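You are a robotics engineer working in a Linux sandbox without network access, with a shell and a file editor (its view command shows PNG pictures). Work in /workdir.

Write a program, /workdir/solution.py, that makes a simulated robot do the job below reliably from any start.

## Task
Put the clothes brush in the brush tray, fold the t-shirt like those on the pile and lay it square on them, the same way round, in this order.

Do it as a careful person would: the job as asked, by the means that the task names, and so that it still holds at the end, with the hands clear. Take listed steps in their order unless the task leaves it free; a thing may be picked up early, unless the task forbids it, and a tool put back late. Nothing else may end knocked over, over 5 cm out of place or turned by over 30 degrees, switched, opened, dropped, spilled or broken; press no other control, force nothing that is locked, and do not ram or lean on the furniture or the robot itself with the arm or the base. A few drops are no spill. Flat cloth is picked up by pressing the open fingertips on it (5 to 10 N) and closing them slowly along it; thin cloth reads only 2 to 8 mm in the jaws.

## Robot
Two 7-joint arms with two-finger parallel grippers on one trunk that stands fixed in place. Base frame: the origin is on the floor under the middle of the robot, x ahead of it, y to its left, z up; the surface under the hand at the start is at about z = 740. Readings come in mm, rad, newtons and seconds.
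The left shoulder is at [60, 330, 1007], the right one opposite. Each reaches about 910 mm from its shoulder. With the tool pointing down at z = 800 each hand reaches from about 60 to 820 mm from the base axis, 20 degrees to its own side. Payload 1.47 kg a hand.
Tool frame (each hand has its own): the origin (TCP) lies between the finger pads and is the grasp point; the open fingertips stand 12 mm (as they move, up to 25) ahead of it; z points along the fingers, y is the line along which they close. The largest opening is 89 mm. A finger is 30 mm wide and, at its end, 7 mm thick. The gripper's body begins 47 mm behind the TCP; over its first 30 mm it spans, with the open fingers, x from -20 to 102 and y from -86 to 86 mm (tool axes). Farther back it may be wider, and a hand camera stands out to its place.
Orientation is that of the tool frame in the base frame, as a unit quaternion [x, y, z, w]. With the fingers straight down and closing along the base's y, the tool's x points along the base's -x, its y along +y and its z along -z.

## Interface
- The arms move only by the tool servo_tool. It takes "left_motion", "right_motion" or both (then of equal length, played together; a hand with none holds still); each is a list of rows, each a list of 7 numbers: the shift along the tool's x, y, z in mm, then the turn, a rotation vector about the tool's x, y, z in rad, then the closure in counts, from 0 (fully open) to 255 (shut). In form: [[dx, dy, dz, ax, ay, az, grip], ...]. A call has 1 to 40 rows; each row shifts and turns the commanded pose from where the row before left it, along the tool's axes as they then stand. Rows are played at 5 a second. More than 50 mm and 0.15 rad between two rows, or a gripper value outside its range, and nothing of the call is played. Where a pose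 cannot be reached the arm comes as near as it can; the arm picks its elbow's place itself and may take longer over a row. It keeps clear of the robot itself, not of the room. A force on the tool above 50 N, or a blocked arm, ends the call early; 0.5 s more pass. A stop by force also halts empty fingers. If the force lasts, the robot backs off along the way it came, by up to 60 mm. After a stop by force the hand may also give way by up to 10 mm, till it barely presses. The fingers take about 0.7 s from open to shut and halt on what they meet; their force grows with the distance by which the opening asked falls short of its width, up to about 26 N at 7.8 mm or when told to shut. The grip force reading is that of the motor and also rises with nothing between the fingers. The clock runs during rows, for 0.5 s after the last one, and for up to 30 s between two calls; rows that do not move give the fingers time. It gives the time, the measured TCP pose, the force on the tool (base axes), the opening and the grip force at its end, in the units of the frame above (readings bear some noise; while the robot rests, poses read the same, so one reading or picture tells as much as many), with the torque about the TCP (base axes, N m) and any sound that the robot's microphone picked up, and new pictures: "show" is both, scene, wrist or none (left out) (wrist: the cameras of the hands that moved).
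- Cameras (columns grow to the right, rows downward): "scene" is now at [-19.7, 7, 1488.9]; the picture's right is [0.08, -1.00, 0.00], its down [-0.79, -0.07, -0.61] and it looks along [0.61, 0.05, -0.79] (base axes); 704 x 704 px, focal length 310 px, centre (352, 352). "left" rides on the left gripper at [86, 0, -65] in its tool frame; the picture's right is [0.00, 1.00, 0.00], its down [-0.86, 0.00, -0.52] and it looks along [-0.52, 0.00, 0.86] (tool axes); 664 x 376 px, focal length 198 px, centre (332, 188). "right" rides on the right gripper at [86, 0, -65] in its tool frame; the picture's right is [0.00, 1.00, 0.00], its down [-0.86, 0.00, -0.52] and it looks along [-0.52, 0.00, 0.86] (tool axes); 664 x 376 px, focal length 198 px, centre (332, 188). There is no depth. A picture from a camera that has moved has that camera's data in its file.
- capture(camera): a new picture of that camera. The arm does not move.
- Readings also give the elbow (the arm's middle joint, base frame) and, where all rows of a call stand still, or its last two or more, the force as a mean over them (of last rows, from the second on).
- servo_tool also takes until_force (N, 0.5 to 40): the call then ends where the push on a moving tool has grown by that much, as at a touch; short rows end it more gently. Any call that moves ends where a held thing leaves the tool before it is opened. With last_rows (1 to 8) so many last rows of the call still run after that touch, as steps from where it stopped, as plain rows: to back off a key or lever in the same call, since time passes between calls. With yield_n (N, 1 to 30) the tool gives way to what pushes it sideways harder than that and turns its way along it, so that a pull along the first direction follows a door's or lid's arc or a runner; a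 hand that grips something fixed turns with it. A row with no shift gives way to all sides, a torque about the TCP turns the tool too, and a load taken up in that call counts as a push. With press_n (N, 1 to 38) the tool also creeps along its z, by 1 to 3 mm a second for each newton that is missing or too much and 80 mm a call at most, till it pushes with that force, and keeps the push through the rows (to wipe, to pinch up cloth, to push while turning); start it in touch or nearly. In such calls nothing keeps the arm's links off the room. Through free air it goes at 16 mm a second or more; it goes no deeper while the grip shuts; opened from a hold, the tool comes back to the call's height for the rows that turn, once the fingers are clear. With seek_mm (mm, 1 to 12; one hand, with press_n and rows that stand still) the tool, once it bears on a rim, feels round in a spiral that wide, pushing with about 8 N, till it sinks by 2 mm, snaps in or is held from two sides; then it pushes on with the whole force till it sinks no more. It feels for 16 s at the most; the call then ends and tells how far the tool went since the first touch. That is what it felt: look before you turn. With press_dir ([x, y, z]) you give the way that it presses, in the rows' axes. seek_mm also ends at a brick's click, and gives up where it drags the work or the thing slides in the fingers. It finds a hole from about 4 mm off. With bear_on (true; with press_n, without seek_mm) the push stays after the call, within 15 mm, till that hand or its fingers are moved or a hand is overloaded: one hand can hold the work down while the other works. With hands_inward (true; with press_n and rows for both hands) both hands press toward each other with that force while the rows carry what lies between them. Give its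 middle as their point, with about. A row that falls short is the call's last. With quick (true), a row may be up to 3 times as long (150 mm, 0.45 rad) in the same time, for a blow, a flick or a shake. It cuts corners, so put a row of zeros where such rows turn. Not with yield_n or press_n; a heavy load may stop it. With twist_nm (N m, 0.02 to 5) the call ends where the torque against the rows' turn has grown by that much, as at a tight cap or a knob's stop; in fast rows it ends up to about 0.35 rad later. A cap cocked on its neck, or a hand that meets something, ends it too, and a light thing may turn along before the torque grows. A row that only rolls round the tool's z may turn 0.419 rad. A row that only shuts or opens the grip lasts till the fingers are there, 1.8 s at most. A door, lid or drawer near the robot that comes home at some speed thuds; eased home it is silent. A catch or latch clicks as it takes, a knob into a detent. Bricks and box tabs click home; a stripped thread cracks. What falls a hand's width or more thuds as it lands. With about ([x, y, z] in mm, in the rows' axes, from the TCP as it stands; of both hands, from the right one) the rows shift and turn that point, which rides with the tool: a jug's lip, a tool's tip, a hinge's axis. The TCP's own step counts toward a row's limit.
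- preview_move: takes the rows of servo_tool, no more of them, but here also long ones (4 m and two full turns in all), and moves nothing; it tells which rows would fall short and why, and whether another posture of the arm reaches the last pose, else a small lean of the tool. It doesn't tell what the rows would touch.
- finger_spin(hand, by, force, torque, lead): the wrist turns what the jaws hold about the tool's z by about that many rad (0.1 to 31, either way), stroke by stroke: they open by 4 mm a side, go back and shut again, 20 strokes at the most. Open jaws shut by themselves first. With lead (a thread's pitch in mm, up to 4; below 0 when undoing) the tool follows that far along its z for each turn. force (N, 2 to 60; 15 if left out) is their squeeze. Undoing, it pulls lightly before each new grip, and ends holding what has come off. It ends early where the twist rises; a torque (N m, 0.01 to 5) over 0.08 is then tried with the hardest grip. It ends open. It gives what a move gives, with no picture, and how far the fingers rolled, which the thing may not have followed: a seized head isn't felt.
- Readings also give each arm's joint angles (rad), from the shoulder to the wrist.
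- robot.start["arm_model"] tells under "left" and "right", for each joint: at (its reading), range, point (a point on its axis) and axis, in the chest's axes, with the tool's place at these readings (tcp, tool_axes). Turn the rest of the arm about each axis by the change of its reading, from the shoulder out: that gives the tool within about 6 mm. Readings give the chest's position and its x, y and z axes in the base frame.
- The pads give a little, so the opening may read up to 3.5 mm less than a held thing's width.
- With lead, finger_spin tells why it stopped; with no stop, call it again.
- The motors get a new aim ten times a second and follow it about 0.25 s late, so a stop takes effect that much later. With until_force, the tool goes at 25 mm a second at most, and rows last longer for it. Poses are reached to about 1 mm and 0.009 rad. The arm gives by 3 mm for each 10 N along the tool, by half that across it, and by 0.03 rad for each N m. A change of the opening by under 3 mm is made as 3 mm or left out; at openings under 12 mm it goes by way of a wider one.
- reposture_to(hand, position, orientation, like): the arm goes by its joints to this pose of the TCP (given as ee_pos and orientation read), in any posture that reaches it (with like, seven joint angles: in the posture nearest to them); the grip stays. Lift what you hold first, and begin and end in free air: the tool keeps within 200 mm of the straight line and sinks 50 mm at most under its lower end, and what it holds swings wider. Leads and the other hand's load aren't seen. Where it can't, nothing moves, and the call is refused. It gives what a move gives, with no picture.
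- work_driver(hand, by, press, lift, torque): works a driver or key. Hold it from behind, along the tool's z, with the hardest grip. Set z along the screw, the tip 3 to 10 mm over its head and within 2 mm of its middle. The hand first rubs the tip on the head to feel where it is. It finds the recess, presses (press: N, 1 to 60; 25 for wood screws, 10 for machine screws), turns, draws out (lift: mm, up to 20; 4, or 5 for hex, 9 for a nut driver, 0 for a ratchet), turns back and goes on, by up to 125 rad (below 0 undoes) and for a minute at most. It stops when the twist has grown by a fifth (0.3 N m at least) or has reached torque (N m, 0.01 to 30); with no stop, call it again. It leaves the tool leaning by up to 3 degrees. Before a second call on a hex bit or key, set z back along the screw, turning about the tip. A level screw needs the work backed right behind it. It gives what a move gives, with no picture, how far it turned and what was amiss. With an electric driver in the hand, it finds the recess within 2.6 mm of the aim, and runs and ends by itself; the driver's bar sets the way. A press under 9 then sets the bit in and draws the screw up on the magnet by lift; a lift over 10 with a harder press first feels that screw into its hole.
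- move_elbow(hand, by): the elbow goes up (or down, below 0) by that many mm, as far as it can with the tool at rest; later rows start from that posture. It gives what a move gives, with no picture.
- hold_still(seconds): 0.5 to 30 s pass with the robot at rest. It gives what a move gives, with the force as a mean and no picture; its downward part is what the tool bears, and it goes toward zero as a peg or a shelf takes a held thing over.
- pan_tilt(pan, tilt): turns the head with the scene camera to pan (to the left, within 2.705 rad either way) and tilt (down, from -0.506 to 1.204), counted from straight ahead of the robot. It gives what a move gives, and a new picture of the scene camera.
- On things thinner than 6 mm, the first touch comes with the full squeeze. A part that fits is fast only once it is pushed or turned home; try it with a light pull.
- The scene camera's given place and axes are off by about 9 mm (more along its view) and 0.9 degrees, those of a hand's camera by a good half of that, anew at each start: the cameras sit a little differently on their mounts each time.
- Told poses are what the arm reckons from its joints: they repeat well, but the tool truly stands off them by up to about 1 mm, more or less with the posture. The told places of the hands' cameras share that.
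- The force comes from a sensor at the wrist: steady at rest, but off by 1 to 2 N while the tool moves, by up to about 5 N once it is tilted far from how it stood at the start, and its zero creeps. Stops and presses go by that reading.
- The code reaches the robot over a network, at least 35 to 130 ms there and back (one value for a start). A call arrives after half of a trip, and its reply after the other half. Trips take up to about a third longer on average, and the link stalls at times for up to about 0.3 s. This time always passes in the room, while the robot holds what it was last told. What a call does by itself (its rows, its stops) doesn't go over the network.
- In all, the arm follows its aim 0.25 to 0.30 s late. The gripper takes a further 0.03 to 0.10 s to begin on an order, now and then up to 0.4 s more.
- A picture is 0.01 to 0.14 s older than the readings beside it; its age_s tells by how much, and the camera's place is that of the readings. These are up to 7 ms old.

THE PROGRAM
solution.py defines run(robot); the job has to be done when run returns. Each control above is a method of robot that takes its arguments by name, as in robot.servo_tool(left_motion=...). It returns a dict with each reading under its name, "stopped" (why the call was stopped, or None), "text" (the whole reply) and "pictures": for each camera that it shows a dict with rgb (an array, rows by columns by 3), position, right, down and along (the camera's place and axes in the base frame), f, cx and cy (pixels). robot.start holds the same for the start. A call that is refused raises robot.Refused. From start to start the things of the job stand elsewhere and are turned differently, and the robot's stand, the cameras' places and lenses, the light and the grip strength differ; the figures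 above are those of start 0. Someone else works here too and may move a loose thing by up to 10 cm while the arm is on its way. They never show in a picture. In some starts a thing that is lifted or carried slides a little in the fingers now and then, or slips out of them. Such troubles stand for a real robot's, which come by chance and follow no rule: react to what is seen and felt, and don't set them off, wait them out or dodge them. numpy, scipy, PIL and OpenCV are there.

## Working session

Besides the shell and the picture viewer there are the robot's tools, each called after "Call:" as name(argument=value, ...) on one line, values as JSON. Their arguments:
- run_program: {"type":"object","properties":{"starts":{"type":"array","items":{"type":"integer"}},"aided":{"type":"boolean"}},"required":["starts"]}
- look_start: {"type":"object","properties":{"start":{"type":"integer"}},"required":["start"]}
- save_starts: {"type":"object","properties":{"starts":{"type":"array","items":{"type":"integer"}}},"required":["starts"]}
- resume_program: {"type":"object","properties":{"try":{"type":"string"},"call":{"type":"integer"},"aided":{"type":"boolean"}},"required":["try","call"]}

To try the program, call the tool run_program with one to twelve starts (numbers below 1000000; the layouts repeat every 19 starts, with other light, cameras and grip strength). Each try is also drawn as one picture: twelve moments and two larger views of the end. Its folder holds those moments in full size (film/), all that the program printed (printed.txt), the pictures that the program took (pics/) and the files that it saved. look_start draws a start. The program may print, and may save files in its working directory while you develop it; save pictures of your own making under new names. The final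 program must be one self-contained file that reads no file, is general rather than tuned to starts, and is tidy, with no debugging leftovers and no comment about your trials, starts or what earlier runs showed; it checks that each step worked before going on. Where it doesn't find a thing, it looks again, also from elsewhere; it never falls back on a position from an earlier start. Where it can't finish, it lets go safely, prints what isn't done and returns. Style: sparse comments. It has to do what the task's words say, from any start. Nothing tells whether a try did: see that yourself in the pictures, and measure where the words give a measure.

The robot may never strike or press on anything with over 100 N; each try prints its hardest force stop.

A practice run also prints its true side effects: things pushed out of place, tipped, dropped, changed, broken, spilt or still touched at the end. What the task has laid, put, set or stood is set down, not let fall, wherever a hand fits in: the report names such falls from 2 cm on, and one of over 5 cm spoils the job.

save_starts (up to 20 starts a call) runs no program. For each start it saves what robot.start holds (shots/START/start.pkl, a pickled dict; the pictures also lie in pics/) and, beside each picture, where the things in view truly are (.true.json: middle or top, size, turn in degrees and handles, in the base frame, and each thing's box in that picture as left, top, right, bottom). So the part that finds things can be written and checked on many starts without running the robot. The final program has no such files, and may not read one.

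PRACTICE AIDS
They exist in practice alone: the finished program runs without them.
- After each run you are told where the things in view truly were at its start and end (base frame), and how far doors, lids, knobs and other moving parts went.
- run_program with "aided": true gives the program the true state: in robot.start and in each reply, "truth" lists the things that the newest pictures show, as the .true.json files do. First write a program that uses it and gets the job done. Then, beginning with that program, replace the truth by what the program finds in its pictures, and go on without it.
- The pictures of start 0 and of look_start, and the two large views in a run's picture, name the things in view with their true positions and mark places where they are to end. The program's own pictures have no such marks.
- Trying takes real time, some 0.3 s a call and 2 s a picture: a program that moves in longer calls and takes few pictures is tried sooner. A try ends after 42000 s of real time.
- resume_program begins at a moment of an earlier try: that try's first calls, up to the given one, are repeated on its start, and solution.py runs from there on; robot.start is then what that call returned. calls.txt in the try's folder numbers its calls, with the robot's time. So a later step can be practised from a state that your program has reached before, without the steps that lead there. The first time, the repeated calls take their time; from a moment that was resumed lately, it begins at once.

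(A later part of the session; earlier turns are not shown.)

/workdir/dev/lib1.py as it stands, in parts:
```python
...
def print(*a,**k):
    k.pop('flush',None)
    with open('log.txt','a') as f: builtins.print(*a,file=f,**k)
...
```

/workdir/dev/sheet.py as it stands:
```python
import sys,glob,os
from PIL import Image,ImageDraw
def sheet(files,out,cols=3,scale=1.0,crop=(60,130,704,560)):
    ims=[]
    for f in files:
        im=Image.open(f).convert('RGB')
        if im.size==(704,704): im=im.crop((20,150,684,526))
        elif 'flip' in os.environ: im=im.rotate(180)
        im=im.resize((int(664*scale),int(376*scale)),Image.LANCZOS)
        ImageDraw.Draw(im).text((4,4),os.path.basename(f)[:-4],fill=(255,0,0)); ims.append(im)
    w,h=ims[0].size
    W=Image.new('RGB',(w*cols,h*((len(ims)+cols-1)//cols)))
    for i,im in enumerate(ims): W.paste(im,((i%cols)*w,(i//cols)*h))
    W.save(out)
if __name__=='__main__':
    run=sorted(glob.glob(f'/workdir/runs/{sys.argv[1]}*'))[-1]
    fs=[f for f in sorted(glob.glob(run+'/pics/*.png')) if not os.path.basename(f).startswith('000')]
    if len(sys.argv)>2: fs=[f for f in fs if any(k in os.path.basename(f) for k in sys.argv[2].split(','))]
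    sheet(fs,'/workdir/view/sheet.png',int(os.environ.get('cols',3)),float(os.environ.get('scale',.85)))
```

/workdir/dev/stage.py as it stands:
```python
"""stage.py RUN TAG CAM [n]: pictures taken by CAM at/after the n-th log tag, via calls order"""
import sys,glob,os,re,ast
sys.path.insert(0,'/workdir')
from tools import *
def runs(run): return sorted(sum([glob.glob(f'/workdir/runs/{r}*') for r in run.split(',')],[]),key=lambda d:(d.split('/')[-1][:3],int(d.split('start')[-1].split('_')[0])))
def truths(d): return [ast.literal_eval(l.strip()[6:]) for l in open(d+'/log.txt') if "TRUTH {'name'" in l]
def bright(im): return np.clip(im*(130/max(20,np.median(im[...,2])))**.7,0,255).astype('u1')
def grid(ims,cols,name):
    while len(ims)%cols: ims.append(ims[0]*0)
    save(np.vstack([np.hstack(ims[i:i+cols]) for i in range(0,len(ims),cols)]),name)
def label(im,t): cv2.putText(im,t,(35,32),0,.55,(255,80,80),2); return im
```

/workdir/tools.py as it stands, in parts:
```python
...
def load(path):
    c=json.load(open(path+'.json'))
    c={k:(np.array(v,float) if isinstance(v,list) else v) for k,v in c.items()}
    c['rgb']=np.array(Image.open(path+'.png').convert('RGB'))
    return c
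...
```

View /workdir/view/a.png

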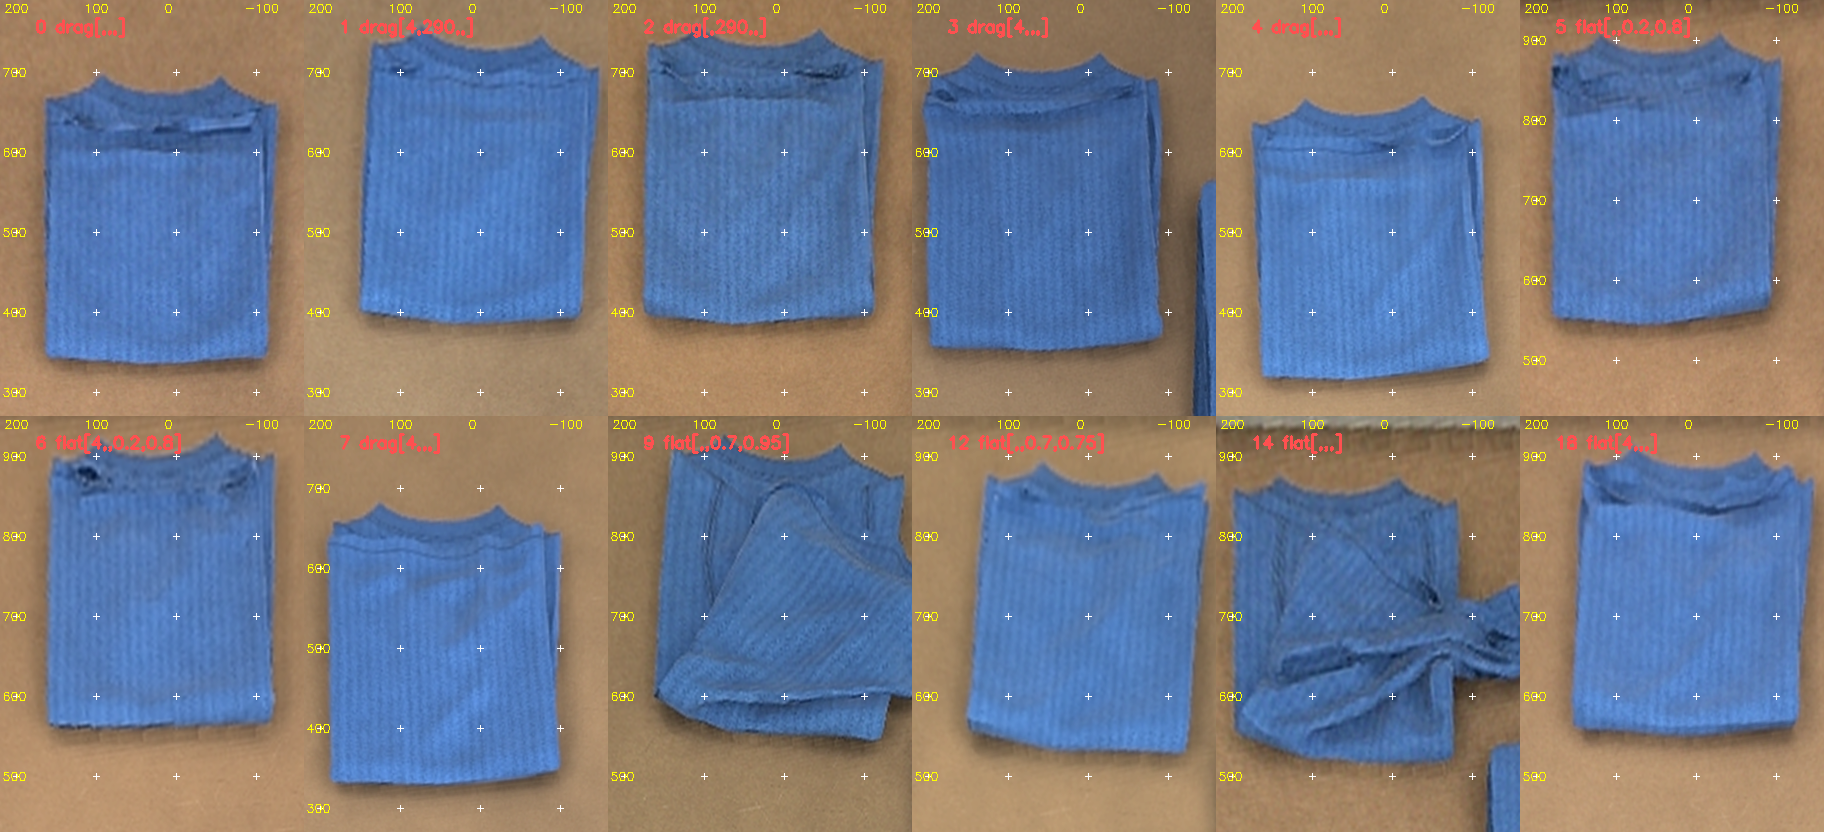

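View /workdir/view/c.png

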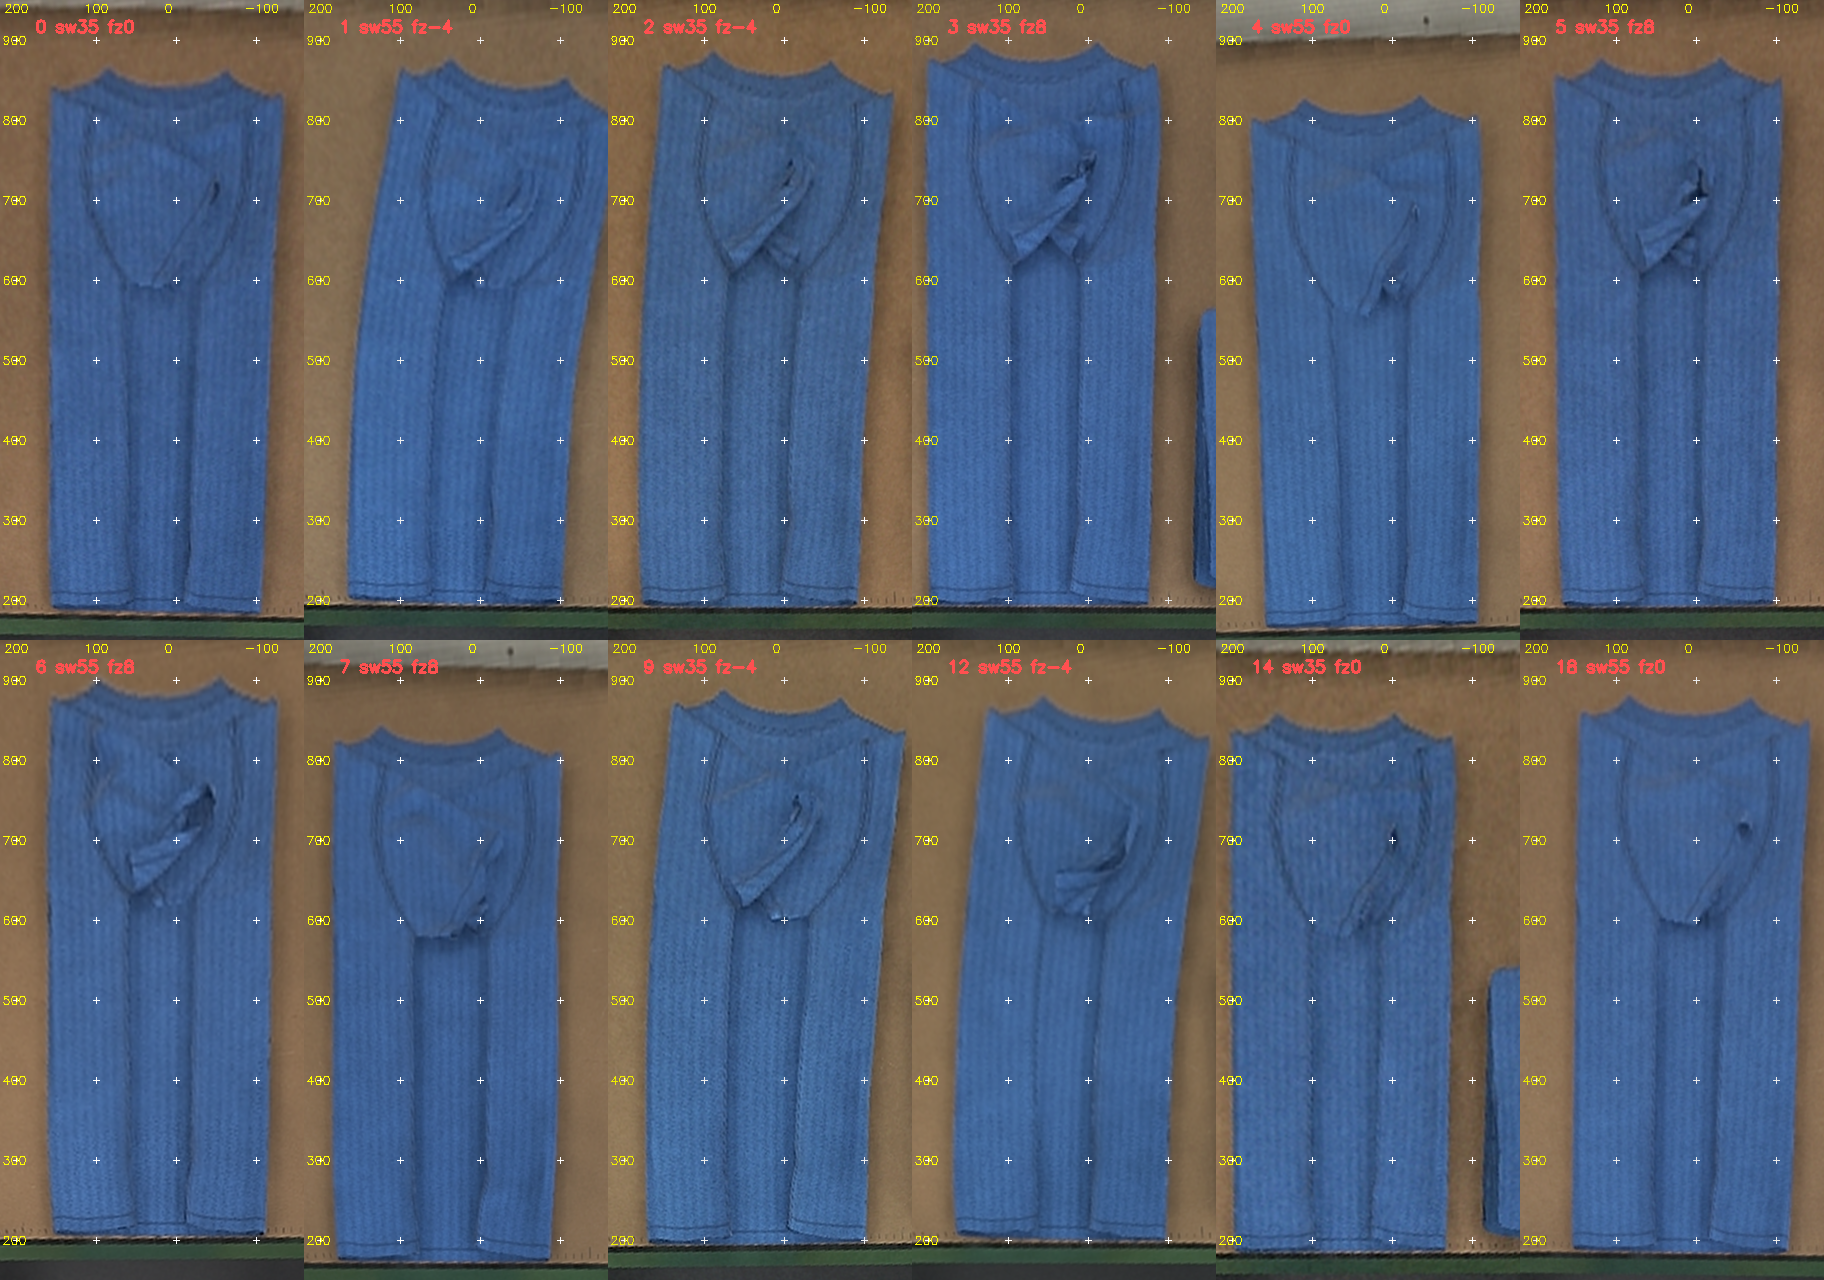

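```bash
cd /workdir; for s in 9 14 12 18 0; do echo "== s$s"; grep -v -E "TRUTH|TEXT" runs/009_start$s/log.txt | grep -A2 -E "shut|arc|lift" | grep -v "^--" | cut -c1-110 | paste - - - | sed 's/  */ /g; s/stop=None//' | cut -c1-230 | head -7; done; python - <<'E'
import sys; sys.path.insert(0,'dev')
from stage import *
for d in runs('009'):
    T=truths(d); print(d[-8:],T[1]['corners'],T[1]['own_corners'][:2],T[1]['neck'])
E
cat runs/009_start9/calls.txt | sed -n 38,52p | cut -c1-200
```

```text
== s9
[307s clk 28.2] shut  	 left p=[234.3, -51.7, 766.9] F=[0.2, -1.2, 6.0] w=4.4 g=27.6 	 right p=[718.6, -157.7, 768.9] F=[-0.9, -1.1, 5.7] w=4.1 g=10.7
[982s clk 33.9] arc  	 left p=[236.2, -44.5, 780.8] F=[0.0, -0.2, 0.2] w=4.4 g=27.6 	 right p=[721.1, 34.3, 781.4] F=[0.1, -0.5, 0.4] w=3.6 g=10.5
[1501s clk 58.2] shut  	 left p=[718.5, 357.8, 769.1] F=[-1.3, 1.3, 6.2] w=4.1 g=27.8 	 right p=[233.5, 249.7, 767.1] F=[-0.5, 0.9, 5.8] w=4.4 g=28.0
[1998s clk 62.8] arc  	 left p=[727.1, 7.4, 776.6] F=[0.6, 1.0, 4.2] w=4.4 g=27.5 	 right p=[236.8, 91.3, 776.1] F=[-0.1, -0.1, 1.0] w=4.4 g=28.4
[2449s clk 81.5] shut  	 left p=[220.9, 148.7, 769.0] F=[-1.6, 0.0, 6.4] w=6.8 g=16.3 	 right p=[221.2, -81.2, 769.1] F=[-0.4, 0.4, 5.0] w=5.3 g=27.7
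[2800s clk 87.1] arc  	 left p=[763.8, 113.8, 782.6] F=[0.4, 0.1, 2.1] w=5.3 g=28.0 	 right p=[762.7, -120.5, 781.7] F=[-0.5, 0.3, 0.9] w=4.8 g=28.2
[3628s clk 121.0] shut  	 left p=[468.2, 171.3, 909.6] F=[0.2, 0.0, 0.0] w=0.0 g=22.7 	 right p=[619.2, -73.8, 955.2] F=[-0.3, -0.2, 0.0] w=0.0 g=21.8
== s14
[244s clk 25.3] shut  	 left p=[233.7, -1.8, 767.0] F=[0.0, -1.8, 6.7] w=4.4 g=28.0 	 right p=[719.0, -107.9, 768.6] F=[0.1, -1.5, 5.9] w=4.1 g=10.4
[696s clk 31.5] arc  	 left p=[236.5, -15.0, 780.7] F=[0.1, 0.0, 0.3] w=4.4 g=28.1 	 right p=[722.0, 65.8, 787.3] F=[-0.2, -0.3, 0.9] w=4.1 g=9.9
[1034s clk 53.8] shut  	 left p=[718.5, 384.4, 769.3] F=[0.6, 0.7, 5.0] w=4.1 g=27.9 	 right p=[233.2, 277.4, 766.9] F=[0.6, 0.8, 5.5] w=4.4 g=28.0
[1782s clk 58.4] arc  	 left p=[725.4, 37.1, 779.5] F=[-0.2, -0.3, 2.7] w=4.1 g=28.0 	 right p=[235.0, 119.3, 776.1] F=[0.0, -0.1, 0.6] w=4.4 g=27.8
[2294s clk 78.6] shut  	 left p=[220.1, 175.9, 768.6] F=[-1.4, 0.1, 7.0] w=4.4 g=4.5 	 right p=[220.5, -53.0, 769.2] F=[-0.8, 0.1, 6.4] w=4.8 g=28.7
[2643s clk 84.6] arc  	 left p=[781.1, 183.5, 780.9] F=[0.2, -0.1, 0.7] w=4.1 g=4.6 	 right p=[780.1, -53.7, 781.6] F=[0.1, 0.3, 0.7] w=4.4 g=27.9
[4139s clk 123.1] shut  	 left p=[599.5, 128.3, 771.0] F=[1.3, -1.7, 7.0] w=8.2 g=24.0 	 right p=[449.2, -41.7, 775.9] F=[2.1, -0.8, 7.2] w=9.2 g=28.6
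== s12
[269s clk 28.6] shut  	 left p=[233.4, -51.2, 766.6] F=[0.3, -1.5, 6.1] w=4.4 g=27.6 	 right p=[719.0, -158.3, 768.4] F=[0.0, -0.6, 5.3] w=4.0 g=27.5
[771s clk 35.7] arc  	 left p=[236.1, -46.0, 780.9] F=[-0.1, 0.1, 0.2] w=4.4 g=27.4 	 right p=[720.2, 33.9, 784.0] F=[-0.1, -0.1, 0.0] w=3.6 g=28.2
[1212s clk 58.5] shut  	 left p=[718.9, 352.9, 769.2] F=[-1.0, 1.5, 6.0] w=4.4 g=8.5 	 right p=[232.4, 246.8, 766.5] F=[0.1, 0.5, 6.0] w=4.4 g=28.1
[1786s clk 63.3] arc  	 left p=[724.8, 4.5, 775.8] F=[-0.3, 0.0, 2.7] w=4.4 g=8.5 	 right p=[236.4, 87.8, 776.5] F=[0.3, -0.1, 0.5] w=4.4 g=27.5
[2245s clk 82.7] shut  	 left p=[223.5, 142.3, 769.1] F=[-1.7, -0.4, 6.5] w=4.0 g=27.8 	 right p=[224.2, -81.2, 768.6] F=[-0.9, -0.6, 6.2] w=5.2 g=27.5
[2622s clk 88.7] arc  	 left p=[768.1, 99.9, 787.2] F=[-0.2, -0.8, 0.5] w=4.0 g=28.4 	 right p=[767.8, -130.3, 784.5] F=[0.1, 1.1, 0.5] w=5.2 g=27.9
[3986s clk 130.2] shut  	 left p=[658.4, 84.0, 773.5] F=[-2.3, 0.8, 7.1] w=7.6 g=22.1 	 right p=[535.4, -107.5, 773.9] F=[-0.8, 1.7, 6.9] w=7.2 g=25.1
== s18
[199s clk 26.6] shut  	 left p=[234.1, -100.9, 766.8] F=[0.4, -0.9, 5.5] w=4.4 g=22.9 	 right p=[718.2, -208.1, 769.3] F=[-0.9, -1.0, 5.8] w=4.0 g=7.6
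[661s clk 33.3] arc  	 left p=[236.7, -45.9, 781.0] F=[-0.4, 0.2, 0.5] w=4.4 g=22.9 	 right p=[721.6, 33.3, 786.7] F=[-1.2, -0.9, 0.3] w=4.0 g=6.9
[1035s clk 55.5] shut  	 left p=[719.3, 350.7, 768.8] F=[-1.0, 1.3, 5.4] w=4.4 g=23.2 	 right p=[232.8, 244.7, 767.0] F=[-0.3, 1.1, 6.1] w=4.4 g=22.4
[1545s clk 60.1] arc  	 left p=[725.5, 3.7, 780.3] F=[-0.7, 0.1, 2.1] w=4.4 g=22.7 	 right p=[236.2, 87.0, 777.7] F=[0.0, -0.1, 0.5] w=4.4 g=22.9
[1961s clk 78.4] shut  	 left p=[220.4, 141.8, 769.4] F=[-1.6, -0.5, 5.8] w=6.4 g=10.5 	 right p=[220.9, -79.9, 769.3] F=[-1.3, 0.0, 4.6] w=5.2 g=14.6
[2438s clk 85.0] arc  	 left p=[780.9, 145.2, 782.9] F=[-0.1, -0.4, 1.0] w=4.0 g=23.0 	 right p=[780.6, -89.9, 784.8] F=[-0.5, 0.6, 0.6] w=5.2 g=14.4
[3832s clk 127.2] shut  	 left p=[618.1, 105.7, 773.2] F=[0.7, -1.3, 7.6] w=7.6 g=19.0 	 right p=[490.8, -82.9, 773.5] F=[1.9, -0.9, 7.1] w=8.4 g=20.3
== s0
[260s clk 27.8] shut  	 left p=[232.5, -151.5, 767.4] F=[-0.4, 0.6, 8.5] w=4.3 g=26.3 	 right p=[718.5, -258.4, 770.3] F=[-1.2, -1.5, 6.6] w=4.0 g=8.6
[696s clk 34.2] arc  	 left p=[237.3, -44.5, 779.4] F=[0.0, -0.3, 0.9] w=4.3 g=26.4 	 right p=[719.6, 34.2, 786.1] F=[-0.5, -1.0, 0.1] w=4.0 g=7.5
[1007s clk 54.3] shut  	 left p=[718.4, 357.4, 769.6] F=[-0.8, 1.3, 5.6] w=3.6 g=25.6 	 right p=[232.5, 251.8, 767.9] F=[0.1, 1.1, 6.9] w=4.3 g=25.7
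[1399s clk 58.9] arc  	 left p=[725.9, 10.2, 780.1] F=[0.1, -0.1, 1.7] w=3.6 g=25.9 	 right p=[236.5, 92.9, 776.9] F=[-0.1, 0.2, 0.8] w=4.3 g=25.9
[1852s clk 77.3] shut  	 left p=[224.1, 143.8, 769.6] F=[-1.1, -0.6, 6.6] w=4.3 g=25.8 	 right p=[223.5, -79.8, 769.0] F=[-1.3, -0.8, 7.0] w=4.9 g=5.0
[2067s clk 80.7] lift  	 left p=[235.1, 144.8, 1093.9] F=[-0.1, -0.7, 0.0] w=4.3 g=25.6 	 right p=[237.1, -81.5, 1096.0] F=[0.0, 0.3, -0.7] w=4.3 g=4.3
[2366s clk 84.6] arc  	 left p=[622.1, 148.5, 791.3] F=[-0.7, -1.0, 0.4] w=4.3 g=25.8 	 right p=[622.0, -80.1, 790.6] F=[-0.8, 1.2, 0.7] w=4.9 g=4.9
9_start0 [[193.0, -101.0, 742.0], [853.0, -120.0, 745.0], [858.0, 177.0, 749.0], [196.0, 165.0, 754.0]] [[203.0, -2.0, 759.0], [203.0, 62.0, 759.0]] [871.0, 29.0, 742.0]
9_start1 [[810.0, -175.0, 743.0], [856.0, 103.0, 746.0], [196.0, 165.0, 753.0], [191.0, -103.0, 749.0]] [[204.0, -7.0, 759.0], [199.0, 62.0, 760.0]] [845.0, -32.0, 742.0]
9_start2 [[829.0, -143.0, 742.0], [856.0, 139.0, 747.0], [192.0, 164.0, 754.0], [191.0, -102.0, 750.0]] [[206.0, -6.0, 758.0], [197.0, 62.0, 760.0]] [855.0, 3.0, 742.0]
9_start3 [[192.0, -73.0, 742.0], [854.0, -81.0, 746.0], [862.0, 195.0, 743.0], [191.0, 197.0, 752.0]] [[205.0, 25.0, 758.0], [195.0, 94.0, 760.0]] [868.0, 69.0, 742.0]
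9_start4 [[193.0, -100.0, 742.0], [854.0, -115.0, 744.0], [855.0, 179.0, 752.0], [193.0, 170.0, 749.0]] [[205.0, -4.0, 759.0], [201.0, 66.0, 759.0]] [870.0, 34.0, 742.0]
9_start5 [[191.0, -102.0, 749.0], [853.0, -114.0, 744.0], [856.0, 170.0, 751.0], [191.0, 165.0, 754.0]] [[205.0, -5.0, 758.0], [196.0, 61.0, 759.0]] [867.0, 36.0, 742.0]
9_start6 [[191.0, -105.0, 749.0], [852.0, -122.0, 749.0], [863.0, 151.0, 744.0], [194.0, 157.0, 755.0]] [[204.0, -7.0, 759.0], [201.0, 55.0, 759.0]] [868.0, 25.0, 742.0]
9_start7 [[191.0, -96.0, 742.0], [853.0, -109.0, 743.0], [857.0, 175.0, 751.0], [192.0, 168.0, 755.0]] [[207.0, -3.0, 759.0], [198.0, 66.0, 760.0]] [868.0, 41.0, 742.0]
9_start9 [[817.0, -156.0, 751.0], [853.0, 131.0, 747.0], [192.0, 169.0, 752.0], [192.0, -103.0, 742.0]] [[206.0, -5.0, 759.0], [196.0, 66.0, 760.0]] [850.0, -4.0, 742.0]
_start12 [[824.0, -155.0, 752.0], [860.0, 120.0, 742.0], [197.0, 163.0, 755.0], [192.0, -103.0, 743.0]] [[202.0, -6.0, 759.0], [203.0, 59.0, 758.0]] [855.0, -16.0, 742.0]
_start14 [[192.0, -74.0, 742.0], [852.0, -85.0, 743.0], [857.0, 200.0, 750.0], [191.0, 197.0, 750.0]] [[203.0, 23.0, 759.0], [196.0, 92.0, 759.0]] [868.0, 65.0, 742.0]
_start18 [[191.0, -102.0, 752.0], [852.0, -121.0, 745.0], [858.0, 165.0, 747.0], [192.0, 163.0, 751.0]] [[204.0, -5.0, 759.0], [197.0, 59.0, 759.0]] [868.0, 28.0, 742.0]
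38 101.0 s servo_tool
39 102.2 s servo_tool
40 103.1 s servo_tool
41 104.1 s servo_tool
42 109.1 s servo_tool
43 109.2 s capture
44 113.0 s servo_tool
45 115.2 s servo_tool
46 116.0 s servo_tool
47 117.4 s servo_tool
48 121.0 s servo_tool
49 121.1 s capture
50 121.1 s capture
51 122.0 s servo_tool
52 122.0 s capture
```

```bash
cd /workdir; ls runs/009_start9/film runs/009_start14/film; grep -v -E "TRUTH" runs/009_start9/log.txt | grep -A6 -E "clk 87.1" | cut -c1-150;  grep -v -E "TRUTH" runs/009_start14/log.txt | grep -A10 -E "clk 84.6" | cut -c1-150; python - <<'E'
import sys; sys.path.insert(0,'dev')
from stage import *
A=[]
for s in (9,14):
    fs=sorted(glob.glob(f'runs/009_start{s}/pics/*_scene.png'))
    A.append(cv2.resize(bright(load(fs[5][:-4])['rgb'][170:420,230:560]),None,fx=2.5,fy=2.5,interpolation=cv2.INTER_CUBIC))
grid(A,2,'a')
E
```

```text
runs/009_start14/film:
00_0s.png
01_13s.png
02_25s.png
03_40s.png
04_58s.png
05_68s.png
06_91s.png
07_96s.png
08_117s.png
09_131s.png
10_143s.png
11_154s.png

runs/009_start9/film:
00_0s.png
01_16s.png
02_28s.png
03_44s.png
04_56s.png
05_72s.png
06_87s.png
07_100s.png
08_115s.png
09_124s.png
10_134s.png
11_149s.png
[2800s clk 87.1] arc stop=None 
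    left p=[763.8, 113.8, 782.6] F=[0.4, 0.1, 2.1] w=5.3 g=28.0 
    right p=[762.7, -120.5, 781.7] F=[-0.5, 0.3, 0.9] w=4.8 g=28.2
[3021s clk 89.7] release stop=None 
    left p=[825.8, 113.3, 850.7] F=[0.0, 0.1, -0.1] w=44.9 g=0.0 
    right p=[825.2, -120.4, 851.4] F=[0.1, -0.1, 0.1] w=44.9 g=0.1
[3220s clk 94.1] park stop=None 
[2643s clk 84.6] arc stop=None 
    left p=[781.1, 183.5, 780.9] F=[0.2, -0.1, 0.7] w=4.1 g=4.6 
    right p=[780.1, -53.7, 781.6] F=[0.1, 0.3, 0.7] w=4.4 g=27.9
[2745s clk 86.2] release stop=None 
    left p=[825.1, 183.3, 782.4] F=[-0.5, -0.2, 1.8] w=45.2 g=0.4 
    right p=[821.1, -52.0, 783.6] F=[-0.7, 0.9, 2.4] w=44.9 g=0.4
    TEXT ['right hand out of reach, approached as far as the arm can: row 5 (row 5: the arm is stretched; short by 3.0 mm and 0.0 rad)']
[2953s clk 91.0] park stop=None 
    left p=[329.0, 519.2, 996.0] F=[0.1, -0.1, 0.2] w=88.7 g=0.2 
    right p=[329.7, -520.3, 996.6] F=[0.5, -0.1, 0.2] w=88.7 g=0.0
[2966s clk 94.8] over stop=None 
```

View /workdir/view/a.png

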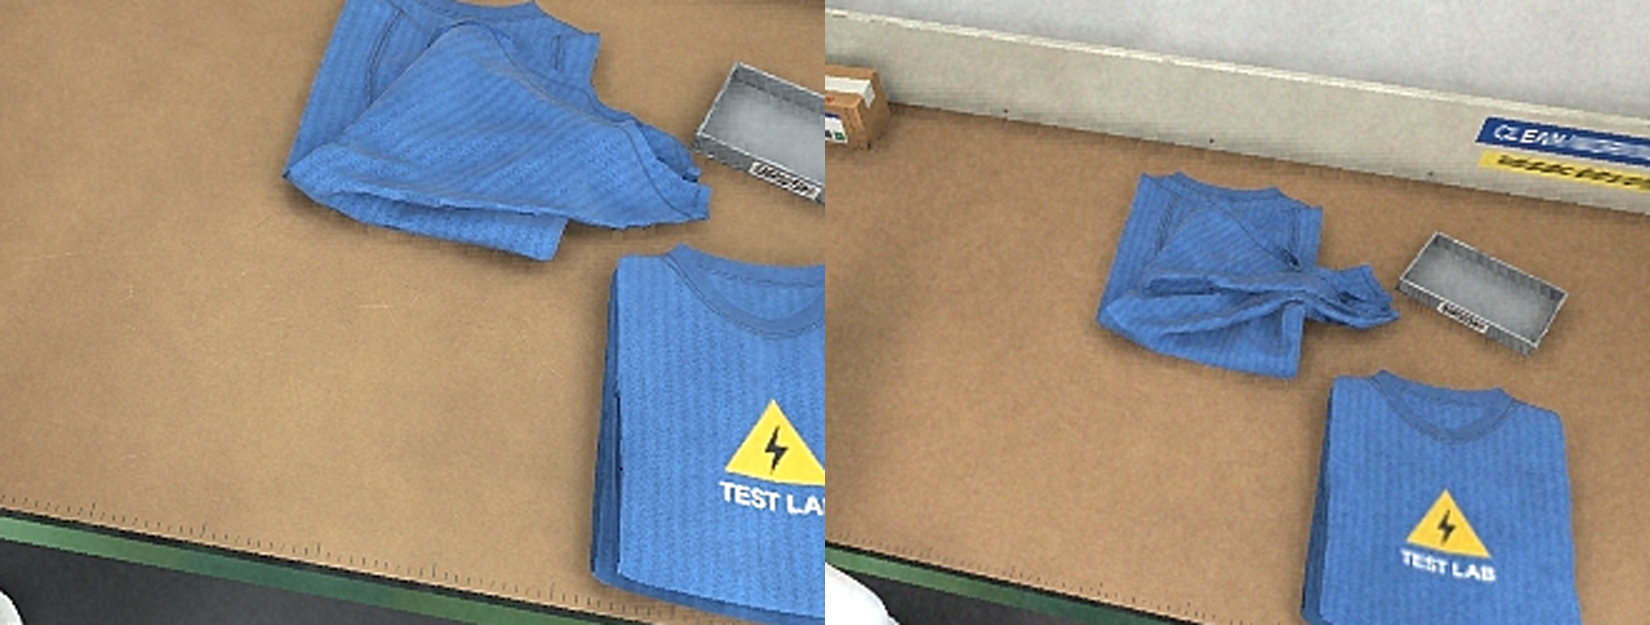

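```bash
cd /workdir; python - <<'E'
import sys; sys.path.insert(0,'dev')
from stage import *
from sheet import sheet
fs=sorted(glob.glob('runs/008_start3/pics/*.png')); print([f.split('/')[-1] for f in fs])
sheet(fs,'view/sheet.png',4,.72)
D=pickle.load(open('shots/3/start.pkl','rb'))
for k,p in D['pictures'].items(): print(k,{a:b for a,b in p.items() if a!='rgb'})
print([k for k in D])
E
```

```text
['000_left.png', '000_right.png', '000_scene.png', '004_left.png', '004_right.png', '005_left.png', '005_right.png', '008_scene.png', '009_scene.png', '010_left.png', '011_left.png', '015_left.png', '018_left.png', '023_left.png', '026_scene.png', '027_right.png', '028_right.png', '032_right.png', '033_right.png']
scene {'position': array([ -40.3,   17.2, 1470.8]), 'right': array([ 0.2691, -0.9631,  0.    ]), 'down': array([-0.8823, -0.2465, -0.401 ]), 'along': array([ 0.3862,  0.1079, -0.9161]), 'f': 361.0, 'cx': 352.0, 'cy': 352.0, 'age_s': 0.025}
right {'position': array([ 376.4,    6.8, 1147.6]), 'right': array([-5.e-04,  1.e+00, -2.e-04]), 'down': array([8.552e-01, 5.000e-04, 5.182e-01]), 'along': array([ 0.5182,  0.    , -0.8552]), 'f': 197.6, 'cx': 332.0, 'cy': 188.0, 'age_s': 0.038}
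left {'position': array([ 421.5,  393.5, 1045.8]), 'right': array([-0.0028,  1.    , -0.0014]), 'down': array([0.8556, 0.0031, 0.5177]), 'along': array([ 5.177e-01,  3.000e-04, -8.556e-01]), 'f': 197.6, 'cx': 332.0, 'cy': 188.0, 'age_s': 0.035}
['stopped', 'text', 'clock', 'left_ee_pos', 'left_orientation', 'left_wrist_force', 'left_ft_torque', 'left_grip_width', 'left_gripper_force', 'left_joint angles', 'left_elbow', 'right_ee_pos', 'right_orientation', 'right_wrist_force', 'right_ft_torque', 'right_grip_width', 'right_gripper_force', 'right_joint angles', 'right_elbow', 'chest position', 'chest axes', 'head pan, tilt', 'pictures', 'arm_model']
```

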